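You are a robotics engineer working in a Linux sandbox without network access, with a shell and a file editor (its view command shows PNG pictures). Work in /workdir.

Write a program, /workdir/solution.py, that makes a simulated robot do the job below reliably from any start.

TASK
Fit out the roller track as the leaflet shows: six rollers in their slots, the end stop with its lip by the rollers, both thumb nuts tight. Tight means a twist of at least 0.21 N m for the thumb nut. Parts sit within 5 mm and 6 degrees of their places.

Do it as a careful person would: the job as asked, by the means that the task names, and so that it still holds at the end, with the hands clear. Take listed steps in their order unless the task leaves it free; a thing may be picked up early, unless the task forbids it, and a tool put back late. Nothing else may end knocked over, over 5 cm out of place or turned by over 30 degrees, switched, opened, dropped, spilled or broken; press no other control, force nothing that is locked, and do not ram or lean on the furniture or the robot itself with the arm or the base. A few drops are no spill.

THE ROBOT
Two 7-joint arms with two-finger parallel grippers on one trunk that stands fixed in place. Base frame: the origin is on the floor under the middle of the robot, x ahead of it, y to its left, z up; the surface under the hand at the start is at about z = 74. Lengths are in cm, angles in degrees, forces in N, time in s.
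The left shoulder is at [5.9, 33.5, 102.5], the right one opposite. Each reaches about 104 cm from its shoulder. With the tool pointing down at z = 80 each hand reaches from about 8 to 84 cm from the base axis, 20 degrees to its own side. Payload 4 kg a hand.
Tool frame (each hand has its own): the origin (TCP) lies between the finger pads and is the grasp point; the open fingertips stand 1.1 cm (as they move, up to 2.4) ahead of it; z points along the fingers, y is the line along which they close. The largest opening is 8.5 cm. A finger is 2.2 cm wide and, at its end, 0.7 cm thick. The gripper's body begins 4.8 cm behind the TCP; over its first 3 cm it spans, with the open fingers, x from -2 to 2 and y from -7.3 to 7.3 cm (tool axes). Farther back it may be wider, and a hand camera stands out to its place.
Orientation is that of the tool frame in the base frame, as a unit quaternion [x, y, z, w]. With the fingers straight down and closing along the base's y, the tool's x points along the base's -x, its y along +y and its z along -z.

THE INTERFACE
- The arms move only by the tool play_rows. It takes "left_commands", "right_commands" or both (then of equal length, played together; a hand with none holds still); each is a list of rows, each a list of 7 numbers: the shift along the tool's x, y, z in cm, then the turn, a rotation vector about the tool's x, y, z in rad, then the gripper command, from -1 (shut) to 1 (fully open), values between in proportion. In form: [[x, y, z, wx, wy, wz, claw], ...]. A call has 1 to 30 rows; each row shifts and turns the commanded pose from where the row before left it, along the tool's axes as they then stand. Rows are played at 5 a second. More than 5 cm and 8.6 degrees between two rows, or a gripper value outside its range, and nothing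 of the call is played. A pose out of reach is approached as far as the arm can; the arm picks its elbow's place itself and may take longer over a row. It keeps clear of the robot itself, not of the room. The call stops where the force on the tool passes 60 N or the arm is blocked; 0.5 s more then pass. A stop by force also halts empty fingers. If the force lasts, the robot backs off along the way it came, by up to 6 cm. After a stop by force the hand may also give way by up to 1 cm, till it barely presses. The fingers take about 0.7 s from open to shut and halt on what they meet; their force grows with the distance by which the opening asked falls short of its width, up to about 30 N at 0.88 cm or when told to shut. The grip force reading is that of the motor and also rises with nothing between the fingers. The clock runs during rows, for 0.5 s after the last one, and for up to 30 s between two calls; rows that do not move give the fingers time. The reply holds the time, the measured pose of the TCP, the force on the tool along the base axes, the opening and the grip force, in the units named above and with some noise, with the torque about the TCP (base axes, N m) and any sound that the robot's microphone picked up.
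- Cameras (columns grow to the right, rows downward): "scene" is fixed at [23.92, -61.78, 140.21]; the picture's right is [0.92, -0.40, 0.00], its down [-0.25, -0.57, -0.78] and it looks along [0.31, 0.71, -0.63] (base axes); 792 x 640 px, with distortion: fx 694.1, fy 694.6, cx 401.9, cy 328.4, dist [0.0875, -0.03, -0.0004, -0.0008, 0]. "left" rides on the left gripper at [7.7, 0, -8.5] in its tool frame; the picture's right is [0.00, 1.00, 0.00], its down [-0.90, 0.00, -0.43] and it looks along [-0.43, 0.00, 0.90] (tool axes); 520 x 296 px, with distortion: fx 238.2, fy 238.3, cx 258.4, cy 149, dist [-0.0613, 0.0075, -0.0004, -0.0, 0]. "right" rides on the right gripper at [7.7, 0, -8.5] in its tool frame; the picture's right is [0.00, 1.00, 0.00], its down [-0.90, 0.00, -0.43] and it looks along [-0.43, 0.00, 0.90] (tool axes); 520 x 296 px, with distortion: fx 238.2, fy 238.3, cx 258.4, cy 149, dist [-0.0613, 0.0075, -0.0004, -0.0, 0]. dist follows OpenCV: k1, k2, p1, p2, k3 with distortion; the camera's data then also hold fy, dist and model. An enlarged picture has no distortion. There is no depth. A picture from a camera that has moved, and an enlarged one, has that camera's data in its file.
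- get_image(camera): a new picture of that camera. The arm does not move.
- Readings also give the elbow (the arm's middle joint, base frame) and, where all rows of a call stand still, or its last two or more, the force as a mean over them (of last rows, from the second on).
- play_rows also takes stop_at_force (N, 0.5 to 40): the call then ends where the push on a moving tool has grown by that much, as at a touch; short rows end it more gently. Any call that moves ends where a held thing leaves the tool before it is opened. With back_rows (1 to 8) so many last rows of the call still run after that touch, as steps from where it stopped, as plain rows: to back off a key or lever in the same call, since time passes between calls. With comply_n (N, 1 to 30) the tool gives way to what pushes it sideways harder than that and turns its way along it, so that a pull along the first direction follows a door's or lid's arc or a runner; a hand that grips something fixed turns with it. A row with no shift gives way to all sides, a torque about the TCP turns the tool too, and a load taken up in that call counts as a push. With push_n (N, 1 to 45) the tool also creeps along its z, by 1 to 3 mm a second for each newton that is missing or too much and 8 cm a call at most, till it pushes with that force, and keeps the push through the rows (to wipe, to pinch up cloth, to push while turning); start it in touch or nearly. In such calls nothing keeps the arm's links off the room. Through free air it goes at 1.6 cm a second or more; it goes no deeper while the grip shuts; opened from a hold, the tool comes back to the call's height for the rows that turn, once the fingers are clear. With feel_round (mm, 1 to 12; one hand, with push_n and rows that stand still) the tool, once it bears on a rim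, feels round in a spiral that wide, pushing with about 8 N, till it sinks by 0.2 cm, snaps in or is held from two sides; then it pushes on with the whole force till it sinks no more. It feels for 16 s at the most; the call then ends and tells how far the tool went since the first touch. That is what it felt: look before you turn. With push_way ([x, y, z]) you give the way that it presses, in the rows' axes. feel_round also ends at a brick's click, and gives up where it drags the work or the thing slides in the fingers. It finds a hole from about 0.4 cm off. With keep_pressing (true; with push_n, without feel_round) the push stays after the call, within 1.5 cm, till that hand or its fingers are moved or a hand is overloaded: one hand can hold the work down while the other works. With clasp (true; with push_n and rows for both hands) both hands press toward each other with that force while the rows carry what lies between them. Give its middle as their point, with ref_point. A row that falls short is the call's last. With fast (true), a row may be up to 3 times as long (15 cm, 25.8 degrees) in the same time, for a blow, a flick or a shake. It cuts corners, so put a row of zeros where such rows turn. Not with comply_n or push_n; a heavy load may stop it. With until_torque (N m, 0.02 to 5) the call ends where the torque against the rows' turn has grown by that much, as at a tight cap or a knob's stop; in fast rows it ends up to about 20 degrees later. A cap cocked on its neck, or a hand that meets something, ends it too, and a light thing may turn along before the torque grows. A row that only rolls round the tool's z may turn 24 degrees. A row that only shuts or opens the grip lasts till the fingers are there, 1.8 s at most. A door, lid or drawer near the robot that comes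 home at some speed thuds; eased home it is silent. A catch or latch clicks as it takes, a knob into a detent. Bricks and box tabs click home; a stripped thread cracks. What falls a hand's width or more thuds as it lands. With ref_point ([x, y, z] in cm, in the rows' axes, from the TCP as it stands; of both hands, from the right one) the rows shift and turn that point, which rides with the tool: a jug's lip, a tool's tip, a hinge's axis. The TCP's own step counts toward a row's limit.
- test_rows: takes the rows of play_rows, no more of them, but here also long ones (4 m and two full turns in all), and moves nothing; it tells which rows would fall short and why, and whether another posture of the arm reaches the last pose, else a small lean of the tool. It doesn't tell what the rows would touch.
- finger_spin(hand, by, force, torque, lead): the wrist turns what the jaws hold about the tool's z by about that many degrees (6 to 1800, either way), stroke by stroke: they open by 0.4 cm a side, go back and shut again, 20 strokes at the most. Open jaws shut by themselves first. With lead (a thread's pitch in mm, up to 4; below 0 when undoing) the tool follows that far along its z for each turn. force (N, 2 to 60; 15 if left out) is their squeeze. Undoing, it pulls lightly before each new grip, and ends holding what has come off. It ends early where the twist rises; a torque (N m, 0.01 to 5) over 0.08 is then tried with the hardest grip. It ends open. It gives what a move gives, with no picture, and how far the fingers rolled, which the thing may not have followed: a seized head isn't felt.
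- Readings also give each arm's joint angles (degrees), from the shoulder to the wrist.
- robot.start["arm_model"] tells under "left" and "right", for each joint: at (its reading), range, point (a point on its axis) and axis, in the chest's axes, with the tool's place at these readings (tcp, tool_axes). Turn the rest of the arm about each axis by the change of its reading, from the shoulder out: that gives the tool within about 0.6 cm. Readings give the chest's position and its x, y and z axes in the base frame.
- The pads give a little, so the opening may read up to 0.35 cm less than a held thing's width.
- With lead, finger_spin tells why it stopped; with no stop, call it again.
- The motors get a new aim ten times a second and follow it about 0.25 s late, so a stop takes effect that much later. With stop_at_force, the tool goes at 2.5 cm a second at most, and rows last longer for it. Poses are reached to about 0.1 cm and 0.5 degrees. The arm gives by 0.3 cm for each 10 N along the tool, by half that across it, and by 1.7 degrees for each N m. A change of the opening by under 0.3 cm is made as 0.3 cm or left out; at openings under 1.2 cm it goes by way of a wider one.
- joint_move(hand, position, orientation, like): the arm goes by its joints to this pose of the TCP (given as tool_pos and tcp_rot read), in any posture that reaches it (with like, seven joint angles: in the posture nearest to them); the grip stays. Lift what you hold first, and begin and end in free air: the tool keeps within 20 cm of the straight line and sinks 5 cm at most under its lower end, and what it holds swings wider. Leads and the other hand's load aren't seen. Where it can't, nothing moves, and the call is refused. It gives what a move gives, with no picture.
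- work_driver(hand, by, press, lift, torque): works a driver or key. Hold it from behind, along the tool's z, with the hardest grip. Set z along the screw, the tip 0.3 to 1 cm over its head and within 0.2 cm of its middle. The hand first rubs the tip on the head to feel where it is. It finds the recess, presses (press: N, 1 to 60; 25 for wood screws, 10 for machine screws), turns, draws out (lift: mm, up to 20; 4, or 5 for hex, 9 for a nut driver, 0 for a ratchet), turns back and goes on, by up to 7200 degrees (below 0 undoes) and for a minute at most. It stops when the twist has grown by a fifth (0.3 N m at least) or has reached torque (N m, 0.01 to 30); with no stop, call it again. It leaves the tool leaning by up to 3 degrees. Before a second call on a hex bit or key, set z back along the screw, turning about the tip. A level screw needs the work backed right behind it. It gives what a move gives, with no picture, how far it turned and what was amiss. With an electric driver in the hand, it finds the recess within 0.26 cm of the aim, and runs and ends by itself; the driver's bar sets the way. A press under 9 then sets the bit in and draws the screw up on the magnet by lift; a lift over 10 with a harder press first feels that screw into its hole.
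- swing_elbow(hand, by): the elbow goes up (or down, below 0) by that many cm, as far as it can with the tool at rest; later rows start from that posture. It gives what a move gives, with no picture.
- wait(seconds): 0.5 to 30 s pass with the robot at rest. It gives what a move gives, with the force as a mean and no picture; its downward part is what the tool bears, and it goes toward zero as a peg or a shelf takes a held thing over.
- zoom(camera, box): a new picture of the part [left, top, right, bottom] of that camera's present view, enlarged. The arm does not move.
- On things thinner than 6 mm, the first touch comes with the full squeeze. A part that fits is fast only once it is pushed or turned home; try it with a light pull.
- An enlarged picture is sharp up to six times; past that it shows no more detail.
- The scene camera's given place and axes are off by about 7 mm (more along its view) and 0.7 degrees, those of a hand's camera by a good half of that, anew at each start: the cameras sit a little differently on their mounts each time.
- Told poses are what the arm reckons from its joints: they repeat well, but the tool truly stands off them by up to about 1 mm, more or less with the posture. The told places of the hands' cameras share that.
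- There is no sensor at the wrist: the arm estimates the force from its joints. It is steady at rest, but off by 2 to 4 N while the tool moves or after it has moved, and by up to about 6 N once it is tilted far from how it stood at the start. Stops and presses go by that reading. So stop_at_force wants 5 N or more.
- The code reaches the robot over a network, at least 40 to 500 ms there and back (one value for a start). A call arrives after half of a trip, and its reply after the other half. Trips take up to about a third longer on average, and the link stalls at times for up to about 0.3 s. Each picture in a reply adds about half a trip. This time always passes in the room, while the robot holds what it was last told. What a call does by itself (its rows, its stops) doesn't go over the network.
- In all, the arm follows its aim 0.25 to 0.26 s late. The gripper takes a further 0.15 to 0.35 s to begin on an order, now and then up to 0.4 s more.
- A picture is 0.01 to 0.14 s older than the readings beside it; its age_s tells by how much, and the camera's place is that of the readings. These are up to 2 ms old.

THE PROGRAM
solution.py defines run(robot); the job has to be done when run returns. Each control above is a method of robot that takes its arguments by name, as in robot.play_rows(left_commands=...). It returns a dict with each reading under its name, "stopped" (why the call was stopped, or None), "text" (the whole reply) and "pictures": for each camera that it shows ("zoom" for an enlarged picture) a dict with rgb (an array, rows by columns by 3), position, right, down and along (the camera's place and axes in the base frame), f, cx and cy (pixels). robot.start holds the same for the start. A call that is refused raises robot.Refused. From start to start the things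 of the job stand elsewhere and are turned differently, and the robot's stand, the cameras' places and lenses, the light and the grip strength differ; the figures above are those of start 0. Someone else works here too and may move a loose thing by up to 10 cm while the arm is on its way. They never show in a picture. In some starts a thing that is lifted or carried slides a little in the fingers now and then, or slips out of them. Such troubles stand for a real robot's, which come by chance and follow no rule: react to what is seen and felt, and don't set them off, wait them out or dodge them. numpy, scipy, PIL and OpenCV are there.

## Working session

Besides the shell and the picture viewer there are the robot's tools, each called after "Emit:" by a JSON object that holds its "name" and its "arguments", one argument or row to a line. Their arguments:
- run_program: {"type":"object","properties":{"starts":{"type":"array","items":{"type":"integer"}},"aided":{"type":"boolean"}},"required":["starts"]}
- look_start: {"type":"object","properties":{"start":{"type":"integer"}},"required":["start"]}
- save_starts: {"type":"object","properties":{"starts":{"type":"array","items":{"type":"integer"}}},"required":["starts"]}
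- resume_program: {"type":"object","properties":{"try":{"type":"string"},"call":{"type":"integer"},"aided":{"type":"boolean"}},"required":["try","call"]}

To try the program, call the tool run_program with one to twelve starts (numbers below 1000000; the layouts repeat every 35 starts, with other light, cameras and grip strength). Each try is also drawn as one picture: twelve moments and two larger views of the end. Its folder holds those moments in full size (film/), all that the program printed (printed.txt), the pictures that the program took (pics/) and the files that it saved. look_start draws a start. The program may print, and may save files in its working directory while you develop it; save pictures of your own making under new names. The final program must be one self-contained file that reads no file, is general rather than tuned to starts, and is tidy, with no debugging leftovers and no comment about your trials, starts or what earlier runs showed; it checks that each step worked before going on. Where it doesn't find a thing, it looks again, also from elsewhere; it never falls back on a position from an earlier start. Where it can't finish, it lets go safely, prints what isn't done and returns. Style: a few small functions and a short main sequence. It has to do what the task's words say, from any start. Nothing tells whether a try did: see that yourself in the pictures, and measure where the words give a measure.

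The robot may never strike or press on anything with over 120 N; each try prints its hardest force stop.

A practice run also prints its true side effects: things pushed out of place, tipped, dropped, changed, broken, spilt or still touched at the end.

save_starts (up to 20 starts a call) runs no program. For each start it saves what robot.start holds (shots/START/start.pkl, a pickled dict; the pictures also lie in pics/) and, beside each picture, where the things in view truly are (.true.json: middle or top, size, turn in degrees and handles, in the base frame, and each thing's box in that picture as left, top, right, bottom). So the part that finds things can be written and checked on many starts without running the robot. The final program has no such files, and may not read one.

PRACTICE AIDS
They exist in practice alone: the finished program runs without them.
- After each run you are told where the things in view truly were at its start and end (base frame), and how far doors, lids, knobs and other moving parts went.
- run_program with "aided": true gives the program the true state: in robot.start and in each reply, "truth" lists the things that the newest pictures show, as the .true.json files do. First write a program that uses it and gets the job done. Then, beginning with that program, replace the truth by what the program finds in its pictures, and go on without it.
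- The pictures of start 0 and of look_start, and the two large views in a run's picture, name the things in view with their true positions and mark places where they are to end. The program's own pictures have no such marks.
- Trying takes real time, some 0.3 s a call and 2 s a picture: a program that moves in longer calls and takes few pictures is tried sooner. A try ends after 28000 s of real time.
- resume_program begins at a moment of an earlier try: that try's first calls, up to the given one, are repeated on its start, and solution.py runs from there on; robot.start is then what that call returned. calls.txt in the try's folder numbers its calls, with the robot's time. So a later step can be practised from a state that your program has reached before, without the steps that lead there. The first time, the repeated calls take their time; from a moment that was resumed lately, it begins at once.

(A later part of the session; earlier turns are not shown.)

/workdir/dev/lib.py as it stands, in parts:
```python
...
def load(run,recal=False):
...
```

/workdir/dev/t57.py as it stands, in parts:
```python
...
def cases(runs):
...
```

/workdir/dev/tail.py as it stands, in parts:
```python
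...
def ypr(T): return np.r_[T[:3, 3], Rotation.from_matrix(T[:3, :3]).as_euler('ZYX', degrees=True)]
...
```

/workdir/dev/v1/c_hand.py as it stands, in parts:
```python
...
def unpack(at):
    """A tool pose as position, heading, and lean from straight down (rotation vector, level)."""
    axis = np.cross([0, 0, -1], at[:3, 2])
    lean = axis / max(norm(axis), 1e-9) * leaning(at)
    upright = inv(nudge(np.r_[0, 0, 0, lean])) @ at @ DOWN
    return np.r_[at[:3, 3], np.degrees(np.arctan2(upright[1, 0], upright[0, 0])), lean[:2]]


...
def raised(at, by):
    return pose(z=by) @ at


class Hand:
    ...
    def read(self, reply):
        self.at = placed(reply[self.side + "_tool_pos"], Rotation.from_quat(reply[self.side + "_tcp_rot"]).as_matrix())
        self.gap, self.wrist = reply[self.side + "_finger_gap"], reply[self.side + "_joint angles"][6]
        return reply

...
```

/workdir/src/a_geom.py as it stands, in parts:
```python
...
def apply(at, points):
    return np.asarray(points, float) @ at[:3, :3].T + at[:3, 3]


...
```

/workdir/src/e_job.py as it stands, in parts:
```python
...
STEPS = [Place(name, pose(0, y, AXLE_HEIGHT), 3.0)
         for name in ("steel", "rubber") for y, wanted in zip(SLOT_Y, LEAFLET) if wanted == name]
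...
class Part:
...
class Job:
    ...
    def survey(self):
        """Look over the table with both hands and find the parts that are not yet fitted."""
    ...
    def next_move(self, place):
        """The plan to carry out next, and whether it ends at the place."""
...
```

```bash
cd /workdir; cat src/e_job.py; cat dev/build.sh dev/tail.py
```

```text
# ---------------------------------------------------------------- the job

# at: the part's place in the track's frame; clear: from this far above, it touches nothing yet
Place = namedtuple("Place", "name at clear")
STEPS = [Place(name, pose(0, y, AXLE_HEIGHT), 3.0)
         for name in ("steel", "rubber") for y, wanted in zip(SLOT_Y, LEAFLET) if wanted == name]
STEPS += [Place("stop", pose(z=RAIL_TOP), STUD_TOP - RAIL_TOP + 0.4)]
STEPS += [Place("nut", pose(x, 0, NUT_SET_ON), 1.1) for x in (STUD_X, -STUD_X)]
OUTLOOKS = [(-10, 6, 26, 15, 0), (0, 29, 24, 90, 0), (0, 5, 22, 90, 0), (3, 17, 24, 180, 25), (3, 4, 14.5, 180, 0)]
SLIPS = {"nut": moves(x=(-0.4, 0.4, 0.1), z=(0, 0.8, 0.1))}
SLIPS["steel"] = SLIPS["rubber"] = SLIPS["stop"] = moves(x=(-2, 2, 0.25), z=(0, 1.5, 0.25), pitch=(-30, 30, 3))
NEAR_MISSES = [0, 0, 0.2, -0.2, 0.1, -0.1, 0.35, -0.35]
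CRUISE = TABLE + 14.5
UPRIGHT = 2.0
MOVES_A_PART = 20


class Part:
    def __init__(self, name, at):
        self.name, self.at = name, at


def shapes(parts):
    return [(KINDS[part.name].shape, part.at) for part in parts]


def sits_at(name, at, goal):
    miss = inv(goal) @ at
    high, tilt = (0.6, 0.07) if name in LEAFLET else (0.35, 0.045)
    return -0.9 < miss[2, 3] < high and norm(miss[:2, 3]) < 0.55 and (name == "nut" or abs(miss[2, 0]) < tilt)


class Job:
    def __init__(self, robot):
        self.robot, self.hands = robot, [Hand(robot, side) for side in ("left", "right")]
        self.track, self.views, self.loose, self.fitted = None, [], [], []
        self.random, self.setbacks = np.random.default_rng(0), 0

    def go(self, hand, *goals, **options):
        if not hand.move(*map(hand.drawn_in, goals), **options):
            raise Setback("the hand was stopped on its way")

    def travel(self, hand, goal, via=()):
        """Go there over the work with the other hand at rest, and keep back from the leaflet while turning."""
        other = self.hands[hand.sense > 0]
        if apart(other.at, other.rest) > 3:
            self.go(other, *self.route(other.at, other.rest))
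        self.go(hand, *self.route(hand.at, goal, via))

    def route(self, start, goal, via=()):
        ends = [raised(at, max(CRUISE - at[2, 3], 0)) for at in (start, goal)]
        limit = np.inf if self.track is None else self.track[0, 3] + 12.5
        middle = [ends[0], *(placed([x, y, ends[1][2, 3]], at[:3, :3]) for (x, y), at in zip(via, ends)), ends[1]]
        lift = raised(start, min(ends[0][2, 3] - start[2, 3], 3))
        return [lift, ends[0], *(pose(x=min(limit - at[0, 3], 0)) @ at for at in middle), ends[1], goal]

    def find_track(self):
        hand = self.hands[0]
        for x, y in ((53, 8), (60, -5), (45, 25), (45, -10)):
            self.travel(hand, pose(x, y, 104) @ DOWN)
            if found := detect([hand.look()], "track", [0], (62, 5), (30, 55)):
                self.track = raised(found[0], TABLE - found[0][2, 3])
                return
        raise Setback("the track is not to be seen")

    def look_round(self, hand, shift):
        hand.grip(8.5)
        for x, y, z, yaw, lean in OUTLOOKS:
            outlook = pose(x + shift[0] - abs(shift[0]) / 2, 16 + (y + shift[1]) * hand.sense, z, yaw * hand.sense)
            self.travel(hand, self.track @ outlook @ DOWN @ pose(pitch=lean))
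            yield hand.look()

    def survey(self):
        """Look over the table with both hands and find the parts that are not yet fitted."""
        shift = self.random.uniform(-1, 1, 2) * min(2 * self.setbacks, 6)
        left, right = (list(self.look_round(hand, shift)) for hand in self.hands)
        first = not self.views
        if first:
            calibrate(left, self.track)
            calibrate(right, self.track)
            self.track = fit(left + right, KINDS["track"], self.track, ON_TABLE, reach=1.0)[0]
        self.views, self.loose = [view.without(shapes(self.fitted)) for view in left + right], []
        area = apply(self.track, [-4, 16, 0])[:2], (28, 56), self.edge()
        for name, count in Counter(place.name for place in STEPS[len(self.fitted):]).items():
            fallen = [] if first or name in LEAFLET else find_fallen(left + right, name, *area)
            fallen = [at for at in fallen if all(apart(at, part.at) > 1.5 for part in self.fitted if part.name == name)]
            for heights in (KINDS[name].heights[:1], KINDS[name].heights):
                found = detect(self.views, name, heights, *area, fallen)
                if len(found) >= count:
                    break
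            self.loose += [Part(name, at) for at in found[:count]]

    def edge(self):
        """The x beyond which the leaflet may stand."""
        return self.track[0, 3] + 17

    def relief(self, but):
        return Relief(shapes(part for part in [Part("track", self.track), *self.fitted, *self.loose] if part is not but))

    def plan(self, part, goals, leans=LEANS):
        return best_plan(self.hands, part, goals, leans, self.relief(part), self.edge(),
                         lambda: self.random.uniform(0, min(self.setbacks, 3)))

    def is_bare(self, points):
        """Whether some view shows nothing but the table at these points."""
        return any(sample(view.classes["plain"] * (1 - view.classes["dark"]) * view.free, view.project(points)[None]).mean() > 0.97
                   for view in self.views)

    def plan_aside(self, part):
        """A plan to a bare spot in front of the track that both hands reach."""
        corners, relief, spots = np.vstack(KINDS[part.name].shape), self.relief(part), []
        patch = box(*(np.arange(-half - 2.5, half + 2.6, 1.0) for half in corners.max(axis=0)[:2]), [corners[:, 2].min()])
        for x, y in product((-14.5, -17.5, -20.5), range(-12, 36, 3)):
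            spot = self.track @ pose(x, y, -corners[:, 2].min(), 90)
            if (all(norm(hand.stretch(raised(spot, 6) @ DOWN)) < REACH - 1 for hand in self.hands)
                    and relief.under(apply(spot, patch))[:, 0].max() < TABLE + 0.1 and self.is_bare(apply(spot, patch))):
                spots.append(spot)
        spots.sort(key=lambda spot: apart(spot, self.track))
        for slant in HOLDS[part.name].slants:
            rest = raised(slant, -apply(slant, corners)[:, 2].min() + corners[:, 2].min())
            goals = [spot @ pose(yaw=yaw) @ rest for spot in spots[:3] for yaw in {*HOLDS[part.name].turns, 180}]
            if plan := self.plan(part, goals, LEANS + STEEP_LEANS):
                return plan
        return None

    def plan_fitting(self, place):
        """The easiest plan that fills the place; a nut is gripped as upright as can be."""
        goal, parts = self.track @ place.at, [part for part in self.loose if part.name == place.name]
        goals = [goal @ pose(yaw=turn) for turn in HOLDS[place.name].turns]
        parts = [part for part in parts if apart(part.at, goal) < 2.5] or parts
        for leans in ((0,), (3, -3), (6, -6), (9, -9), (12, -12)) if place.name == "nut" else (LEANS,):
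            if plans := [plan for part in parts if (plan := self.plan(part, goals, leans))]:
                return min(plans, key=lambda plan: plan.cost)
        return None

    def must_go_aside(self, part, place, plan):
        """True of a part in the frame, and of a nut off the table, as there is no telling which way up it lies."""
        if place.name == "nut":
            return part.at[2, 2] > 0.9 and part.at[2, 3] > TABLE + 1 and not sits_at("nut", part.at, self.track @ place.at)
        return not (plan and part is plan.part) and (abs(apply(inv(self.track), part.at[:3, 3])[:2] - (0, 16)) < (8, 19)).all()

    def next_move(self, place):
        """The plan to carry out next, and whether it ends at the place."""
        plan = self.plan_fitting(place)
        astray = [part for part in self.loose if self.must_go_aside(part, place, plan)]
        if plan and not astray:
            return plan, True
        for part in astray or sorted((part for part in self.loose if part.name == place.name), key=lambda part: -part.at[0, 3]):
            if plan := self.plan_aside(part):
                return plan, False
        raise Setback("no such part is in sight and within reach")

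    def pick(self, plan):
        """Grip the part, checking on the way down that it is still there; False if it lies the other way up."""
        hand, part, hold, views = plan.hand, plan.part, HOLDS[plan.part.name], []
        hand.grip(hold.opening)
        self.travel(hand, part.at @ plan.take @ pose(z=-8))
        for back in (1.5, 0):
            views.append(hand.look())
            at, share = measure(views[-1], part.name, part.at)
            if share < 0.45 or apart(at, part.at) > 1.5 or not resembles(views[0], part.name, at):
                raise Setback("the part is not where it was")
            part.at = locate(views, part.name, at)
            if len(views) > 1 and right_way_up(part.name, part.at)[2, 2] * part.at[2, 2] < 0:
                part.at = right_way_up(part.name, part.at)
                return False
            hand.move(part.at @ plan.take @ pose(z=-back), step=0.7, stop_at_force=10)
            if apart(hand.at, part.at @ plan.take @ pose(z=-back)) > 0.5:
                raise Setback("the fingers met something")
        hand.grip(0)
        hand.took_at = hand.at
        if abs(hand.gap - hold.width) > 0.25:
            raise Setback("the grip missed the part")
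        return True

    def sight(self, plan, last=None):
        """From one view: the part's pose in the tool's frame, and the goal's pose as the track shows there."""
        hand, name, kind, hold = plan.hand, plan.part.name, KINDS[plan.part.name], HOLDS[plan.part.name]
        if abs(hand.gap - hold.width) > 0.25:
            raise Setback("the part has slipped out")
        view, meant, pads = hand.look(), hand.at @ inv(plan.give), plan.give @ pose(z=tip_ahead(hold.width) - hold.depth)
        starts = [meant, meant if last is None else hand.at @ last, align(view, kind, meant, pads @ SLIPS[name] @ inv(pads))]
        fits = [fit([view], kind, start, [0.15, 0.02, 0.06, 0.1, 0.6 * (name != "nut"), 0.3], pads, 0.3) for start in starts]
        at, share = fits[np.argmax([share + favour for (_, share), favour in zip(fits, (0.1, 0.05, 0))])]
        if share < 0.3:
            raise Setback("the part sits askew in the fingers")
        view = view.without([(kind.shape, at), *shapes(self.fitted)])
        near = pose(*apply(inv(self.track), at[:3, 3]))
        track = fit([view], KINDS["track"], self.track, [0.1, 0.1, 0, 0, 0, 0.1], near, 0.3)[0]
        return inv(hand.at) @ at, track @ inv(self.track) @ plan.goal

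    def detour(self, plan):
        """Points that lead a nut round the rollers, as it could fall between them."""
        x, y, _ = apply(inv(self.track), plan.part.at[:3, 3])
        if plan.part.name != "nut" or not self.fitted or y < 0:
            return []
        return apply(self.track, [(np.copysign(12, x), y, 0), (np.copysign(12, x), -1.5, 0)])[:, :2]

    def set_down(self, plan, place):
        """Carry the part to its goal and lower it; at a place, until it is seen to sit there."""
        hand, above, clear = plan.hand, plan.goal @ plan.give, place.clear if place else 1.0
        self.travel(hand, raised(above, max(CRUISE - above[2, 3], clear + 2)), self.detour(plan))
        held, goal = self.sight(plan)
        for offset in NEAR_MISSES:
            self.go(hand, raised(goal @ inv(held), clear + 1), raised(goal @ inv(held), clear), step=1.0)
            held, goal = self.sight(plan, held)
            seat = goal @ pose(x=offset) @ inv(held)
            hand.settle(raised(seat, clear))
            hand.move(raised(seat, -0.3), step=0.3, stop_at_force=7)
            if place and place.name not in LEAFLET and hand.at[2, 3] > seat[2, 3] + 0.3:
                hand.feel_in()
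            held, goal = self.sight(plan, held)
            plan.part.at = hand.at @ held
            if not place or sits_at(place.name, plan.part.at, goal):
                return
            hand.move(raised(hand.at, seat[2, 3] + clear + 1 - hand.at[2, 3]), step=0.5)
        raise Setback("the part does not go in")

    def tighten(self, plan):
        """Spin the nut down its stud until it takes the torque, and snug it up. A leaning hand makes short strokes."""
        hand, start, turns = plan.hand, plan.hand.at, 0.0
        seated = raised(plan.goal, NUT_TIGHT - NUT_SET_ON)
        stroke, back = (720, 0) if leaning(start) < UPRIGHT else (90, -45)
        for _ in range(4320 // stroke + 2):
            rolled, tight = hand.spin(stroke, 0.25)
            if hand.gap < HOLDS["nut"].width:
                raise Setback("the fingers have lost the nut")
            if tight and rolled < 20:
                hand.spin(60, 0.4)
                hand.spin(30, 0.4)
                return seated
            turns += rolled / 360
            hand.move(raised(start, max(-THREAD * turns, seated[2, 3] - plan.part.at[2, 3])) @ pose(yaw=back))
        raise Setback("the nut does not come tight")

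    def release(self, hand, part, goal):
        """Let go, rise, and see that the part has stayed."""
        hand.grip(max(HOLDS[part.name].width + 0.7, hand.gap))
        self.go(hand, hand.at @ pose(z=-3), raised(hand.at @ pose(z=-3), 5), step=1.5)
        if goal[2, 2] < 0.99:
            self.loose = []  # set down aslant, it tips over and is looked for anew
            return
        view = hand.look()
        part.at, share = measure(view, part.name, goal)
        if share < 0.4 or not (resembles(view, part.name, part.at) and sits_at(part.name, locate([view], part.name, part.at), goal)):
            raise Setback("the part has not stayed where it was put")

    def let_go(self):
        """After a setback: put back what a hand still holds, open it and rise."""
        for hand in self.hands:
            if hand.claw == -1:
                if hand.gap > 0.2 and apart(hand.at, hand.took_at) > 0.5:
                    self.travel(hand, raised(hand.took_at, 7))
                    hand.move(hand.took_at, step=0.4, stop_at_force=12)
                hand.grip(hand.gap + 1.2)
            if hand.at[2, 3] < CRUISE - 1:
                self.go(hand, raised(hand.at, CRUISE - hand.at[2, 3]), step=1.5)

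    def bring(self, place):
        """Make the next move toward filling this place; True once it is filled."""
        plan, final = self.next_move(place)
        if not self.pick(plan):
            return False
        if not (final and sits_at(place.name, plan.part.at, plan.goal)):
            self.set_down(plan, place if final else None)
            if place.name == "nut" and leaning(plan.hand.at) > UPRIGHT:
                final = False  # it is gripped anew for turning, as upright as the arm allows
        goal = self.tighten(plan) if final and place.name == "nut" else plan.goal
        self.release(plan.hand, plan.part, goal)
        if final:
            self.loose.remove(plan.part)
            self.fitted.append(plan.part)
        return final

    def fit_part(self, place):
        """Fill this place; after a setback look again and try anew."""
        self.setbacks = 0
        for _ in range(MOVES_A_PART):
            try:
                if not self.loose:
                    self.let_go()
                    self.survey()
                if self.bring(place):
                    return
            except (Setback, self.robot.Refused) as why:
                print(f"{place.name}: {why}")
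                self.setbacks, self.loose = self.setbacks + 1, []
        raise Setback("no try worked")


def run(robot):
    job = Job(robot)
    try:
        job.find_track()
        for place in STEPS:
            job.fit_part(place)
    except (Setback, robot.Refused) as why:
        print(f"Not done ({why}):", ", ".join(place.name for place in STEPS[len(job.fitted):]))
    with suppress(Setback, robot.Refused):
        job.let_go()
        job.travel(job.hands[0], job.hands[0].rest)
#!/bin/bash
# build.sh [extra files]: all of src + extra -> solution.py   (dev/tail.py = logging)
cd /workdir; cat src/[a-e]_*.py "$@" > solution.py; python3 -m py_compile solution.py

# ---- development logging
import pickle as _pk, time as _tm, traceback as _tb, sys as _sys
_NAMES={'steel roller':'steel','rubber roller':'rubber','end stop':'stop','thumb nut':'nut'}
def ypr(T): return np.r_[T[:3, 3], Rotation.from_matrix(T[:3, :3]).as_euler('ZYX', degrees=True)]
class _Log:
    def __init__(s, robot):
        s.r, s.start, s.Refused, s.calls, s.n = robot, robot.start, robot.Refused, [], 0
        s.truth = robot.start.get('truth'); s.state = robot.start
        s.f = open('log.txt', 'w'); s.pics = []
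    def say(s, *a):
        with np.printoptions(precision=2, suppress=True, linewidth=250): print(f'[{s.n}]', *a, file=s.f, flush=True)
    def err(s, name, at):
        c = [t for t in s.truth or [] if _NAMES.get(t['name']) == name]
        if not c: return ''
        mid = apply(at, [0, 0, 2.5 if name == 'stop' else 0])
        t = min(c, key=lambda t: norm(mid - t['centre']))
        dy = (ypr(at)[3] - t['yaw'] - 90 + 90) % 180 - 90 if name != 'nut' else 0
        return f"ERR {np.round(mid - t['centre'], 2)} {dy:.1f} true {t['centre']} tilt {t['tilt']}"
    def __getattr__(s, name):
        def call(**kw):
            s.n += 1
            r = getattr(s.r, name)(**kw)
            if 'clock' in r:
                s.state = r
                side = kw.get('hand') or ('left' if 'left_commands' in kw else 'right')
                at = placed(r[side+'_tool_pos'], Rotation.from_quat(r[side+'_tcp_rot']).as_matrix())
                extra = {k: v for k, v in r.items() if not k.startswith(('left', 'right', 'chest', 'text', 'clock', 'truth', 'pictures')) and v}
                s.say('  >', name[:6], side[0], len(kw.get(side+'_commands', [])), {k: v for k, v in kw.items() if 'commands' not in k and k != 'hand'} or '', f"t={r['clock']}", unpack(at), 'gap', r[side+'_finger_gap'], 'F', r[side+'_force'], 'Tz', r[side+'_ft_torque'][2], 'q7', r[side+'_joint angles'][6], extra or '')
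            if r.get('pictures'):
                s.truth = r.get('truth')
                s.pics.append(dict(n=s.n, camera=kw.get('camera'), picture=list(r['pictures'].values())[0], truth=s.truth, state={k: v for k, v in s.state.items() if k not in ('pictures', 'truth', 'text', 'arm_model')}))
            return r
        return call
def _wrap(owner, name, after):
    old = getattr(owner, name)
    def new(*a, **k):
        try: r = old(*a, **k)
        except Setback as why:
            if name != 'go': LOG.say('SETBACK in', name, why)
            raise
        after(r, *a, **k); return r
    setattr(owner, name, new)
_jobs = []; _depth = [0]; _fits = []
_wrap(Job, '__init__', lambda r, j, robot: _jobs.append(j))
_wrap(Job, 'survey', lambda r, j: (LOG.say('survey track', ypr(j.track), 'mounts', *[ypr(h.mount)[:4] for h in j.hands], 'cpu', round(_tm.process_time())), LOG.say('   loose', *[f'{p.name} {ypr(p.at)[:5].round(1)}' for p in j.loose])))
_wrap(Job, 'next_move', lambda r, j, place: LOG.say('PLAN', r[0].part.name, r[0].hand.side, 'final' if r[1] else 'aside', f'cost {r[0].cost:.1f} take', unpack(r[0].part.at @ r[0].take).round(0), 'give', unpack(r[0].goal @ r[0].give).round(0)))
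_wrap(Job, 'sight', lambda r, j, plan, held=None: LOG.say('sight', plan.part.name, 'slip', ypr(r[0] @ plan.give), 'goal', ypr(r[1])[:4] - ypr(plan.goal)[:4], 'miss', ypr(inv(r[1]) @ plan.hand.at @ r[0])[[0,1,2,4]], 'sh', np.array(_fits[-4:]), LOG.err(plan.part.name, plan.hand.at @ r[0])))
for _n in ('set_down', 'tighten', 'let_go', 'travel'): _wrap(Job, _n, lambda *a, **k: None)
_wrap(Job, 'pick', lambda r, j, plan: LOG.say('gripping', plan.part.name, 'gap', plan.hand.gap, LOG.err(plan.part.name, plan.part.at)))
_wrap(Job, 'release', lambda r, j, hand, part, goal: LOG.say('released', part.name, 'off', ypr(inv(goal) @ part.at), LOG.err(part.name, part.at)))
_bring = Job.bring
def _limited(j, place):
    if j.setbacks >= 4: raise RuntimeError('too many setbacks')
    return _bring(j, place)
Job.bring = _limited
_fit, _measure, _detect = fit, measure, detect
def fit(*a, **k):
    r = _fit(*a, **k); _fits.append(r[1]); return r
def detect(*a, **k):
    _depth[0] += 1
    try: return _detect(*a, **k)
    finally: _depth[0] -= 1
def measure(views, name, at, *a, **k):
    r = _measure(views, name, at, *a, **k)
    if not _depth[0]: LOG.say('measure', name, ypr(r[0]), f'sh {r[1]:.2f}', np.array(_fits[-2:]), LOG.err(name, r[0]))
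    return r
_run = run
def run(robot):
    global LOG
    LOG = _Log(robot)
    try:
        _run(LOG)
    except Exception:
        LOG.say(_tb.format_exc()); print(_tb.format_exc()[-600:])
    finally:
        LOG.say('END cpu', round(_tm.process_time()))
        for p in LOG.pics:
            p['picture'] = dict(p['picture']); p['picture']['rgb'] = cv2.imencode('.png', p['picture']['rgb'])[1]
        j = _jobs[0]
        _pk.dump(dict(pics=LOG.pics, hands={h.side: (h.mount, h.white, j.track) for h in j.hands}), open('log.pkl', 'wb'))
```

```bash
cd /workdir; cat dev/chaos.py dev/e_drop1.py dev/resume.py dev/t57.py dev/t54.py dev/t42.py dev/lib.py dev/lg.sh; ls runs
```

```text
# ---- dev: deliberate drops in the carry (own gripper opens), to study landings and the recovery
DROPS = dict(stop=0, nut=0)
_rng = np.random.default_rng(int(__import__('time').time() * 1000) % 100000)
_armed = [None]
_play0 = Hand.play
def _play(hand, rows, **options):
    if _armed[0] and hand.claw == -1 and len(rows) >= 8 and not options:
        name, _armed[0] = _armed[0], None
        k = int(_rng.integers(2, min(len(rows) - 3, 14)))
        wide = (HOLDS[name].width + 1.2) / 4.25 - 1
        _play0(hand, rows[:k] + [r[:6] + [wide] for r in rows[k:k + 4]])
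        reply = dict(_play0(hand, [[0] * 6 + [-1]] * 3)); reply['stopped'] = 'dropped'
        LOG.say('DROP', name, 'row', k, 'of', len(rows), 'hand', apply(inv(_jobs[0].track), hand.at[:3, 3]))
        return reply
    return _play0(hand, rows, **options)
Hand.play = _play
_set_down0 = Job.set_down
def _set_down(job, plan, place):
    if DROPS.get(plan.part.name, 0) > 0 and place:
        DROPS[plan.part.name] -= 1; _armed[0] = plan.part.name
    try: return _set_down0(job, plan, place)
    finally: _armed[0] = None
Job.set_down = _set_down
def truths(job, name, since):
    found = {}
    for p in LOG.pics:
        for t in p['truth'] or []:
            if p['n'] > since and _NAMES.get(t['name']) == name: found[tuple(np.round(t['centre']))] = t
    return list(found.values())

def run(robot):
    job = Job(robot); job.find_track()
    for place in STEPS[:6]: job.fit_part(place)
    if _rng.random() < 0.4: job.fit_part(STEPS[6])
    for place in STEPS[len(job.fitted):]:
        for k in range(6):
            DROPS[place.name] = 1
            try:
                while not job.bring(place): pass
                break
            except Setback as why:
                job.let_go(); n = LOG.n; job.survey()
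                ts = truths(job, place.name, n)
                LOG.say('LANDED', place.name, *[f"{apply(inv(job.track), t['centre']).round(1)} yaw {t['yaw']} tilt {t['tilt']};" for t in ts])
                bad = [t for t in ts if t['tilt'] > 8]
                fresh = [t for t in bad if not any(norm(np.subtract(t['centre'], c)) < 1 for c in BAD)]
                for t in fresh:
                    BAD.append(t['centre']); hand = min(job.hands, key=lambda h: norm(h.shoulder - t['centre']))
                    for yaw in (60, 120, 180):
                        job.travel(hand, pose(*t['centre'][:2], 74 + 14.5, yaw * hand.sense) @ DOWN); hand.look()
                job.loose = [p for p in job.loose if not any(norm(p.at[:2, 3] - c[:2]) < 4 for c in BAD)]
                if fresh or not any(p.name == place.name for p in job.loose): break
BAD = []
"""resume.py RUN NFITTED [extra.py]: solution.py that goes on with a job calibrated as in RUN"""
import sys,pickle,glob,subprocess
d=pickle.load(open(glob.glob(f'/workdir/runs/{sys.argv[1]}*/log.pkl')[0],'rb'))['hands']
code=f'''
_H={ {k:[x.tolist() for x in v] for k,v in d.items()} }
_init0 = Job.__init__
def _init(j, robot):
    _init0(j, robot)
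    for h in j.hands:
        h.mount, h.white, j.track = (np.array(x) for x in _H[h.side]); h.white = h.white.astype(np.float32)
        h.claw = -1.0 if robot.start[h.side + '_finger_force'] > 10 else h.gap / 4.25 - 1; h.took_at = h.at
    j.views = [None]
    j.fitted = [Part(p.name, raised(j.track @ p.at, -.7 * (p.name == 'nut'))) for p in STEPS[:{sys.argv[2]}]]
Job.__init__ = _init
def run(robot):
    job = Job(robot)
    try:
        for place in STEPS[len(job.fitted):][:COUNT]: job.fit_part(place)
    except Setback as why: print('Not done', why)
COUNT = 9
'''
open('/workdir/dev/_r.py','w').write(code)
subprocess.run(['/workdir/dev/build.sh','dev/_r.py',*sys.argv[3:],'dev/tail.py'])
exec(open('/workdir/dev/lib.py').read())
import re
def cases(runs):
    for run in runs:
        V=load(run); 
        for line in open(glob.glob(f'/workdir/runs/{run}*/log.txt')[0]):
            if 'LANDED' in line:
                n=int(line[1:line.index(']')]); name=line.split()[2]
                ks=[k for k in V if k<=n][-10:]; views=[V[k] for k in ks]
                ts={}
                for v in views:
                    for t in v.truth or []:
                        if NAMES.get(t['name'])==name: ts[tuple(np.round(t['centre']))]=t
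                yield run,n,name,views,list(ts.values()),V

def spots(views, colour, middle, span, cell=0.5):
    """Points in space that most views show in this colour, and less so what lies round them; the best first."""
    xs, ys = (np.arange(m - s, m + s, cell) for m, s in zip(middle, span))
    heights, votes = np.arange(0.8, 8), []
    for height in heights:
        maps = [from_above(view, height, xs, ys) for view in views]
        vote = sum(one[colour] for one in maps) / (sum(one["free"] for one in maps) + 0.5)
        votes.append(cv2.GaussianBlur(vote, (0, 0), 1) - cv2.GaussianBlur(vote, (0, 0), 5))
    best = np.max(votes, axis=0)
    for _ in range(6):
        row, column = np.unravel_index(best.argmax(), best.shape)
        yield np.array([xs[column], ys[row], TABLE + heights[np.argmax(votes, axis=0)[row, column]]]), best.max()
        cv2.circle(best, (int(column), int(row)), int(3 / cell), 0, -1)
if __name__=='__main__':
  for run,n,name,views,ts,V in cases(['024_start%s'%s for s in sys.argv[1:]]):
    T=views[0].hand.track
    sp=list(spots(views,'orange' if name=='stop' else 'dark',apply(T,[-4,16,0])[:2],(29,56)))
    out=[]
    for t in ts:
        d=[norm(p-t['centre']) for p,_ in sp]; k=int(np.argmin(d)); out.append(f"{apply(inv(T),t['centre']).round(0)} t{t['tilt']} rank {k} d {d[k]:.1f} v {sp[k][1]:.2f}")
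    print(run[-2:],n,name,*out,'| v',np.array([v for _,v in sp]))
exec(open('/workdir/dev/lib.py').read())
def raw(run,name,gap,white=None):
    j=json.load(open(f'/workdir/runs/{run}/pics/{name}.json')); j['rgb']=cv2.imread(f'/workdir/runs/{run}/pics/{name}.png')[:,:,::-1]
    cam=placed(j['position'],np.c_[j['right'],j['down'],j['along']])
    m=placed([7.7,0,-8.5],np.array([[0,1,0],[-.9026,0,-.4305],[-.4305,0,.9026]]).T)
    h=FH(cam@inv(m),gap); h.white=white
    return View(h,j).without([(finger_shape(gap),h.at)])
if __name__=='__main__':
    ims=[]
    T=pose(73.4,21.9,74,7+90)
    for n in ('199_left','231_left'):
        v=raw('022_start138',n,2.8); at,sh=measure(v,'stop',T)
        print(n,unpack(v.tool),ypr(at),sh,sample(v.free, v.project(apply(at, np.vstack(KINDS['stop'].shape)))[None]).mean())
# offline plan of the whole job on all layouts
exec(open('/workdir/dev/t40.py').read().split("if __name__")[0])
fr=json.load(open('/workdir/dev/frames.json'))
def layout(s):
    P=[]
    for t in truth(s):
        k=NAMES.get(t['name'])
        if k: P.append(Part(k,pose(*np.subtract(t['centre'],[0,0,2.5 if k=='stop' else 0]),t['yaw']+(90 if k=='stop' else -90))))
    f=fr[str(s)] if isinstance(fr,dict) else fr[s]
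    return pose(round(f[0]/5)*5,round((f[1]+8.8)/5)*5-8.8,74),P
def play(j,steps):
    out=[]
    j.is_bare=lambda p:True
    for place in steps:
        for k in range(4):
            if not any(p.name==place.name for p in j.loose): out.append(f'?{place.name}'); j.fitted.append(Part(place.name,j.track@place.at)); break
            try: plan,final=j.next_move(place)
            except Setback as e: out.append(f'FAIL {place.name}'); return out
            u=unpack(plan.goal@plan.give);t=unpack(plan.part.at@plan.take)
            out.append(f"{plan.part.name[:3] if final else plan.part.name[:3].upper()}{plan.hand.side[0]}{norm(t[4:]):.0f}/{norm(u[4:]):.0f}"+''.join(f'!{w}{c}' for w,c in(('t',j.relief(plan.part).tightness(apply(plan.part.at@plan.take,hand_points(HOLDS[plan.part.name].opening)))),('g',j.relief(plan.part).tightness(apply(plan.goal@plan.give,hand_points(HOLDS[plan.part.name].width+.7))))) if c))
            plan.part.at=plan.goal
            if final: j.loose.remove(plan.part);j.fitted.append(plan.part);break
        else: out.append('LOOP');return out
    return out
if __name__=='__main__':
  for s in map(int,sys.argv[1:]) if sys.argv[1:] else range(35):
    T,P=layout(s);j=mk(T,0);j.loose=P;t=time.time()
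    print(s,T[:2,3],*play(j,STEPS),f'{time.time()-t:.0f}s',flush=True)
import pickle,json,time,sys
import glob
exec(''.join(open(f).read() for f in sorted(glob.glob('/workdir/src/[a-e]_*.py'))))
np.set_printoptions(precision=2,suppress=True,linewidth=200)
class FH:
    def __init__(s,at,gap=8.5): s.at=at;s.gap=gap;s.white=None;s.mount=np.eye(4);s.calibrated=False
def start_views(s):
    d=pickle.load(open(f'/workdir/shots/{s}/start.pkl','rb'))
    return [View(FH(placed(d[h+'_tool_pos'],Rotation.from_quat(d[h+'_tcp_rot']).as_matrix())),d['pictures'][h]) for h in('left','right')]
def truth(s):
    T={}
    for c in ['scene','left','right']:
        for t in json.load(open(f'/workdir/shots/{s}/pics/000_{c}.true.json'))['things']: T[(t['name'],tuple(t['centre']))]=t
    return list(T.values())
def ypr(T): return np.r_[T[:3,3],Rotation.from_matrix(T[:3,:3]).as_euler('ZYX',degrees=True)]
def draw(v,items=(),k=2,gain=110):
    im=cv2.resize(np.clip(v.rgb[:,:,::-1]*gain+(1-v.free[...,None])*[0,0,40],0,255).astype('u1'),None,fx=k,fy=k,interpolation=cv2.INTER_CUBIC)
    for shape,at,col in items:
        for p in outline(v,shape if isinstance(shape,Kind) else Kind(shape,'x'),at)[1]: cv2.circle(im,tuple(np.round((p+.5)*k-.5).astype(int).tolist()),0,col,-1)
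    return im
def grid(ims,cols,out='/workdir/dev/a.png'):
    H=max(i.shape[0] for i in ims);W=max(i.shape[1] for i in ims)
    ims=[np.pad(i,((0,H-i.shape[0]),(0,W-i.shape[1]),(0,0))) for i in ims]
    while len(ims)%cols: ims.append(ims[0]*0)
    cv2.imwrite(out,np.vstack([np.hstack(ims[i:i+cols]) for i in range(0,len(ims),cols)]))
def load(run,recal=False):
    d=pickle.load(open(glob.glob(f'/workdir/runs/{run}*/log.pkl')[0],'rb'));out={};H={}
    for p in d['pics']:
        c=p['camera'];pic=dict(p['picture']);pic['rgb']=cv2.imdecode(pic['rgb'],1)
        if c=='scene': continue
        st=p['state']
        if c not in H:
            H[c]=h=FH(None);h.mount,h.white,h.track=d['hands'][c];h.side=c
        h=H[c];h.at=placed(st[c+'_tool_pos'],Rotation.from_quat(st[c+'_tcp_rot']).as_matrix());h.gap=st[c+'_finger_gap']
        v=View(h,pic).without([(finger_shape(h.gap),h.at)]);v.truth=p['truth'];v.n=p['n'];v.gap=h.gap;v.zoom='dist' not in pic;out[p['n']]=v
    if recal:
        for c,h in H.items(): calibrate([v for n,v in out.items() if v.hand is h and v.gap>8.45 and 3<n<=28],pose(*h.track[:2,3],74))
    return out
def true_track(V):
    T=next(iter(V.values())).hand.track; return pose(round(T[0,3]/5)*5,round((T[1,3]+8.8)/5)*5-8.8,74)
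NAMES={'steel roller':'steel','rubber roller':'rubber','end stop':'stop','thumb nut':'nut'}
def true_parts(v):
    o=[]
    for t in v.truth or []:
        k=NAMES.get(t['name'])
        if k: o.append((k,pose(*np.subtract(t['centre'],[0,0,2.5 if k=='stop' else 0]),t['yaw']+(90 if k=='stop' else -90))))
    return o
#!/bin/bash
# lg.sh run [from [to]] : compact log without moves ; MOV=1 shows moves
f=$(ls -d /workdir/runs/$1*/log.txt | head -1)
awk -v a=${2:-0} -v b=${3:-99999} -v m=${MOV:-0} '{n=substr($1,2)+0} n>=a && n<=b && (m || $2!=">" || /stopped|finger/)' $f | sed -E "s/ +/ /g; s/\[ /[/g; s/ \]/]/g; s/stopped in row/row/; s/the force on the tool changed by as much as/F/; s/'stop_at_force'/saf/; s/-0\. /0 /g; s/([ [-])0\./\1./g" | cut -c1-${W:-210}
002_start1
004_start0
005_start0
006_start0
007_start36
007_start37
007_start40
007_start42
007_start45
007_start46
007_start47
007_start48
007_start54
007_start59
007_start66
007_start69
008_start45
008_start70
009_start70
010_start70
011_start70
012_start70
013_start70
014_start71
014_start72
014_start73
014_start74
014_start75
014_start76
015_start77
015_start78
015_start79
015_start80
015_start81
015_start82
015_start83
015_start84
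015_start85
015_start86
015_start87
015_start94
016_start77
017_start77
018_start77
019_start77
020_start100
020_start105
020_start110
020_start113
020_start115
020_start120
020_start125
020_start129
020_start90
020_start93
020_start95
020_start98
021_start93
022_start130
022_start131
022_start132
022_start133
022_start134
022_start135
022_start136
022_start137
022_start138
022_start139
022_start140
022_start141
023_start139
024_start70
024_start71
024_start72
024_start73
024_start74
024_start75
024_start76
024_start77
024_start78
024_start79
```

```bash
cd /workdir; cat dev/t40.py | head -30; for s in 70 71 72 73 74 75 76 77 78 79; do echo "== $s"; grep LANDED runs/024_start$s/log.txt | cut -c1-220; done
```

```text
exec(open('/workdir/dev/lib.py').read())
class R: start=pickle.load(open('/workdir/shots/0/start.pkl','rb')); Refused=Exception
def mk(track,nfit):
    j=Job(R); j.track=track
    j.fitted=[Part(p.name, raised(j.track @ p.at, -.7 * (p.name == 'nut'))) for p in STEPS[:nfit]]
    return j
if __name__=='__main__':
    j=mk(pose(60,-8.8,74),8)
    hold=HOLDS['nut']
    part=Part('nut',pose(72,-19.1,74.8)); j.loose=[part]
    rel=j.relief(part)
    for lean in (0,3,6,9,12,15,-12):
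        g=grasp(hold,0,lean)
        for nm,at,gap in(('take',part.at,hold.opening),('give',j.track@STEPS[8].at,hold.width+.7),('give7',j.track@STEPS[7].at,hold.width+.7)):
            o=[]
            for yaw in range(0,360,45):
                P=apply(at@pose(yaw=yaw)@g,hand_points(gap)); o.append((P[:,2]-rel.under(P)).min())
            print(lean,nm,np.array(o))
== 70
[202] LANDED stop [15.2 18.   0.3] yaw -173.0 tilt 128;
[244] LANDED nut [-0.6 -0.8  5.8] yaw 152.0 tilt 0; [12.  -7.3  0.8] yaw -47.0 tilt 0;
[278] LANDED nut [-0.6 -0.8  5.8] yaw 152.0 tilt 0; [11.9  8.   0.8] yaw -63.0 tilt 0;
[312] LANDED nut [-0.6 -0.8  5.8] yaw 152.0 tilt 0; [42.5 -5.2  1.5] yaw 43.0 tilt 90;
[352] LANDED nut [-0.7 -0.8  5.8] yaw 153.0 tilt 0; [42.5 -5.2  1.5] yaw 43.0 tilt 90;
[386] LANDED nut [-10.4   1.6   1. ] yaw -26.0 tilt 172; [42.5 -5.2  1.5] yaw 43.0 tilt 90;
== 71
[184] LANDED stop [13.3 16.9  2.5] yaw -3.0 tilt 0;
[219] LANDED stop [11.5 10.9  5.5] yaw -25.0 tilt 19;
[261] LANDED nut [15.   6.7  0.8] yaw 48.0 tilt 0; [10.4  6.3  0.8] yaw 54.0 tilt 0;
[292] LANDED nut [15.   6.7  0.8] yaw 48.0 tilt 0; [10.4  6.3  0.8] yaw 54.0 tilt 0;
[326] LANDED nut [5.9 6.7 6.3] yaw -1.0 tilt 176; [10.4  6.3  0.8] yaw 54.0 tilt 0;
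[356] LANDED nut [5.9 6.7 6.3] yaw -1.0 tilt 176; [10.4  6.3  0.8] yaw 54.0 tilt 0;
== 72
[175] LANDED stop [15.8 40.3  2.5] yaw 16.0 tilt 0;
[211] LANDED stop [13.1 34.1  2.5] yaw 4.0 tilt 0;
[246] LANDED stop [14.3 17.8  2.5] yaw -11.0 tilt 0;
[281] LANDED stop [14.7 13.7  2.5] yaw 11.0 tilt 0;
[315] LANDED stop [14.2 13.   2.5] yaw 12.0 tilt 0;
[349] LANDED stop [11.2 11.4  5. ] yaw -11.0 tilt 16;
[391] LANDED nut [18.5 16.5  0.8] yaw -21.0 tilt 0; [18.3  1.1  0.8] yaw -76.0 tilt 180;
[431] LANDED nut [14.7 34.9  0.8] yaw 22.0 tilt 180; [18.3  1.1  0.8] yaw -76.0 tilt 180;
== 73
[232] LANDED nut [ 7.6 -0.   6.9] yaw 89.0 tilt 0; [16.2  7.   0.8] yaw -14.0 tilt 0;
[266] LANDED nut [ 7.6 -0.   6.9] yaw 89.0 tilt 0; [11.4 10.2  0.8] yaw 129.0 tilt 180;
[296] LANDED nut [ 7.6 -0.   6.9] yaw 89.0 tilt 0; [11.4 10.2  0.8] yaw 129.0 tilt 180;
== 74
[174] LANDED stop [17.6 29.6  2. ] yaw -158.0 tilt 90;
[216] LANDED nut [15.3  7.5  0.8] yaw -92.0 tilt 0; [ 7.4 -9.8  1.6] yaw -74.0 tilt 0;
[250] LANDED nut [15.3  7.5  0.8] yaw -92.0 tilt 0; [11.9  1.8  0.8] yaw -102.0 tilt 0;
[284] LANDED nut [15.3  7.5  0.8] yaw -92.0 tilt 0; [12.4 -5.3  0.8] yaw 147.0 tilt 180;
[324] LANDED nut [ 4.  -0.9  5.8] yaw -94.0 tilt 0; [12.4 -5.3  0.8] yaw 147.0 tilt 180;
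[358] LANDED nut [-37.6  55.6 -73.2] yaw -100.0 tilt 0; [12.4 -5.3  0.8] yaw 147.0 tilt 180;
[385] LANDED nut [-37.6  55.6 -73.2] yaw -100.0 tilt 0; [12.4 -5.3  0.8] yaw 147.0 tilt 180;
[412] LANDED nut [-37.6  55.6 -73.2] yaw -100.0 tilt 0; [12.4 -5.3  0.8] yaw 147.0 tilt 180;
[439] LANDED nut [-37.6  55.6 -73.2] yaw -100.0 tilt 0; [12.4 -5.3  0.8] yaw 147.0 tilt 180;
[466] LANDED nut [-37.6  55.6 -73.2] yaw -100.0 tilt 0; [12.4 -5.3  0.8] yaw 147.0 tilt 180;
== 75
[230] LANDED nut [-14.5   2.9   0.8] yaw -71.0 tilt 0; [-21.5  -4.7   0.8] yaw 16.0 tilt 0;
[264] LANDED nut [-14.5   2.9   0.8] yaw -71.0 tilt 0; [-14.6  -2.4   0.8] yaw 73.0 tilt 180;
[304] LANDED nut [-11.2  -1.6   0.8] yaw -84.0 tilt 0; [-14.6  -2.4   0.8] yaw 73.0 tilt 180;
== 76
[199] LANDED nut [15.8 12.9  0.8] yaw 171.0 tilt 0; [  5.7 -22.5   0.8] yaw 134.0 tilt 180;
[239] LANDED nut [18.9 11.9  0.8] yaw -65.0 tilt 180; [  5.7 -22.5   0.8] yaw 134.0 tilt 180;
== 77
[176] LANDED stop [12.8 19.3  2.5] yaw -3.0 tilt 0;
[210] LANDED stop [11.9 18.9  2.7] yaw -4.0 tilt 3;
[244] LANDED stop [11.5 10.5  5.9] yaw -54.0 tilt 23;
[284] LANDED nut [11.7  7.1  0.8] yaw 145.0 tilt 0; [11.9 -0.3  0.8] yaw -161.0 tilt 0;
[318] LANDED nut [11.7  7.1  0.8] yaw 145.0 tilt 0; [20.7 -5.3  0.8] yaw -41.0 tilt 0;
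[352] LANDED nut [11.7  7.1  0.8] yaw 145.0 tilt 0; [ 20.7 -12.4   0.8] yaw 148.0 tilt 180;
[382] LANDED nut [11.7  7.1  0.8] yaw 145.0 tilt 0; [ 20.7 -12.4   0.8] yaw 148.0 tilt 180;
== 78
[200] LANDED nut [15.7  5.9  0.8] yaw -55.0 tilt 0; [  1.7 -10.2   1.5] yaw -163.0 tilt 90;
[240] LANDED nut [17.9  5.2  0.8] yaw -118.0 tilt 180; [  1.7 -10.2   1.5] yaw -163.0 tilt 90;
== 79
[200] LANDED stop [-0.6  4.   7.3] yaw -93.0 tilt 84;
[240] LANDED nut [-14.5   0.1   0.8] yaw 23.0 tilt 0; [16.5  3.9  0.8] yaw -80.0 tilt 0;
[274] LANDED nut [-14.2   0.1   0.8] yaw 15.0 tilt 0; [16.5  3.9  0.8] yaw -80.0 tilt 0;
[308] LANDED nut [ 1.8 -0.5  5.8] yaw 0.0 tilt 0; [16.5  3.9  0.8] yaw -80.0 tilt 0;
[342] LANDED nut [ 1.8 -0.5  5.8] yaw 0.0 tilt 0; [17.8  4.6  1.5] yaw -98.0 tilt 90;
[372] LANDED nut [ 1.8 -0.5  5.8] yaw 0.0 tilt 0; [17.8  4.6  1.5] yaw -98.0 tilt 90;
```

```bash
cd /workdir; cat > dev/t61.py <<'E'
# offline: re-survey + next_move on the 024 landings
exec(open('/workdir/dev/t57.py').read().split("def spots")[0])
class R: start=pickle.load(open('/workdir/shots/0/start.pkl','rb')); Refused=Exception
CASES={'70':[(202,6),(386,7)],'71':[(219,6),(326,7)],'72':[(349,6)],'73':[(266,8)],'74':[(174,6),(216,7),(324,7)],'75':[(264,7)],'76':[(199,7),(239,7)],'77':[(244,6)],'78':[(200,7)],'79':[(200,6),(342,7)]}
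for s in sys.argv[1:] or CASES:
    for run,n,name,views,ts,V in cases(['024_start'+s]):
        nf=dict(CASES[s]).get(n)
        if nf is None: continue
        j=Job(R); j.track=views[0].hand.track; j.views=[None]
        j.fitted=[Part(p.name, raised(j.track @ p.at, -.7 * (p.name == 'nut'))) for p in STEPS[:nf]]
        it=iter([views[:5],views[5:]]); j.look_round=lambda h,sh: next(it)
        t=time.time(); j.survey(); t1=time.time()-t
        print(s,n,name,'true',*[f"{apply(inv(j.track),t['centre']).round(1)} t{t['tilt']}" for t in ts],f'{t1:.0f}s')
        for p in j.loose: print('    ',p.name,ypr(inv(j.track)@p.at).round(1),'mid',apply(inv(j.track)@p.at,[0,0,2.5*(p.name=='stop')]).round(1))
        t=time.time()
        try:
            plan,final=j.next_move(STEPS[nf])
            print('     PLAN',plan.part.name,apply(inv(j.track),plan.part.at[:3,3]).round(0),plan.hand.side,'final' if final else 'aside',f'cost {plan.cost:.1f} take',unpack(plan.part.at@plan.take).round(0),'give',unpack(plan.goal@plan.give).round(0),'goal',ypr(inv(j.track)@plan.goal).round(0),f'{time.time()-t:.0f}s',flush=True)
        except Setback as e: print('     NOPLAN',e,flush=True)
E
(python3 dev/t61.py 70 71 72 73 74 > dev/o1.txt 2>&1 &) ; timeout 560 python3 dev/t61.py 75 76 77 78 79 > dev/o2.txt 2>&1; sleep 15; cat dev/o1.txt dev/o2.txt
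```

```text
70 202 stop true [15.2 18.   0.3] t128 75s
     stop [ 13.2  17.6   1.7  96.8   0.2 128. ] mid [15.2 17.9  0.2]
     nut [  11.9   -7.3    1.2 -173.1   -6.9 -131.1] mid [11.9 -7.3  1.2]
     nut [ -14.4    6.1    1.2 -106.3  -37.3  148.5] mid [-14.4   6.1   1.2]
     PLAN stop [13. 18.  2.] left aside cost 21.4 take [ 74.  15.  78.  97. -13.   4.] give [ 44.  19.  78.  86. -13. -39.] goal [-14.  21.   2.  90.   0.  50.] 1s
70 386 nut true [-10.4   1.6   1. ] t172 [42.5 -5.2  1.5] t90 53s
     nut [-10.2   1.7   0.8   0.    0.    0. ] mid [-10.2   1.7   0.8]
     PLAN nut [-10.   2.   1.] right final cost 19.9 take [ 49.  -7.  77. 150.  -6. -10.] give [  67.   -9.   83. -165.    3.  -12.] goal [   8.    0.    7. -165.    0.    0.] 1s
71 219 stop true [11.5 10.9  5.5] t19 138s
     stop [11.2 10.1  3.1 64.8 19.8 -0.9] mid [11.5 10.9  5.5]
     nut [16.1 -1.4  0.9  0.1  0.   0. ] mid [16.1 -1.4  0.9]
     nut [15.   6.6  1.   0.1  0.   0. ] mid [15.   6.6  1. ]
     PLAN stop [11. 10.  3.] right final cost 17.1 take [  70.    3.   81. -115.   11.   -6.] give [ 60.  -7.  83. 180.  -0. -32.] goal [ 0.  0.  5. -0.  0.  0.] 1s
71 326 nut true [5.9 6.7 6.3] t176 [10.4  6.3  0.8] t0 71s
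     NOPLAN no such part is in sight and within reach
72 349 stop true [11.2 11.4  5. ] t16 104s
     stop [11.1 10.8  2.6 78.3 16.5 -0.3] mid [11.2 11.5  5. ]
     nut [ 18.7  16.5   0.9  77.9 -16.3 -54.5] mid [18.7 16.5  0.9]
     nut [  15.6    1.8    1.3  166.2  -29.5 -136.6] mid [15.6  1.8  1.3]
     PLAN stop [11. 11.  3.] right aside cost 24.8 take [  69.    3.   81. -101.   31.   -7.] give [ 44.  -6.  79. -90.  48.   0.] goal [-14.   3.   0.  90.   0.   0.] 1s
73 266 nut true [ 7.6 -0.   6.9] t0 [11.4 10.2  0.8] t180 54s
     nut [ 11.4  10.2   0.6  24.   -2.8 140.8] mid [11.4 10.2  0.6]
     NOPLAN no such part is in sight and within reach
75 264 nut true [-14.5   2.9   0.8] t0 [-14.6  -2.4   0.8] t180 72s
     nut [-14.5  -2.4   0.8  -0.    0.  180. ] mid [-14.5  -2.4   0.8]
     nut [-14.3   2.9   1.1 -55.6  16.3 135.8] mid [-14.3   2.9   1.1]
     PLAN nut [-14.   3.   1.] right aside cost 14.0 take [  50.   -6.   77. -166.   -0.  -20.] give [  51.  -18.   78. -120.  -12.    7.] goal [-14.  -9.   2.  60.  80. 180.] 4s
76 199 nut true [15.8 12.9  0.8] t0 [  5.7 -22.5   0.8] t180 58s
     nut [ 16.   12.8   0.9 -81.9 -17.1  48.9] mid [16.  12.8  0.9]
     nut [  5.7 -22.5   0.8  -0.    0.  180. ] mid [  5.7 -22.5   0.8]
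     PLAN nut [16. 13.  1.] left aside cost 17.3 take [ 75.  14.  77. 179.  -6. -19.] give [ 46.   5.  77. -90. -32.  -0.] goal [-14.   3.   1. -90.   0.   0.] 2s
76 239 nut true [18.9 11.9  0.8] t180 [  5.7 -22.5   0.8] t180 74s
     nut [  18.8   11.8    0.6  -70.4  -31.6 -134.3] mid [18.8 11.8  0.6]
     nut [  5.7 -22.5   0.8  -0.    0.  180. ] mid [  5.7 -22.5   0.8]
     PLAN nut [19. 12.  1.] left aside cost 14.7 take [ 78.  13.  77. 169.  -0. -22.] give [ 44.   5.  77. 150. -24. -42.] goal [ -14.    3.    2.  150.   80. -180.] 4s
77 244 stop true [11.5 10.5  5.9] t23 139s
     stop [10.5 10.4  3.6 40.  19.6 13. ] mid [11.5 10.5  5.9]
     nut [ 12.1  -0.1   1.3 -27.2  17.3 135.6] mid [12.1 -0.1  1.3]
     nut [11.7  7.1  0.8 -0.   0.   0. ] mid [11.7  7.1  0.8]
     PLAN stop [10. 10.  4.] right final cost 15.5 take [  71.   -7.   82. -145.   12.    4.] give [  60.  -17.   83. -180.    0.  -24.] goal [ 0.  0.  5. -0.  0.  0.] 1s
78 200 nut true [15.7  5.9  0.8] t0 [  1.7 -10.2   1.5] t90 66s
     nut [  1.7 -10.2   1.5  17.    2.1  87.2] mid [  1.7 -10.2   1.5]
     nut [  15.7    6.1    1.2 -166.4    4.2 -138.7] mid [15.7  6.1  1.2]
     PLAN nut [16.  6.  1.] left aside cost 16.9 take [ 75.  -3.  78.  91.  -7. -14.] give [ 44.  -2.  77. 135. -34. -34.] goal [-14.   6.   2. 135.  80. 180.] 4s
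```

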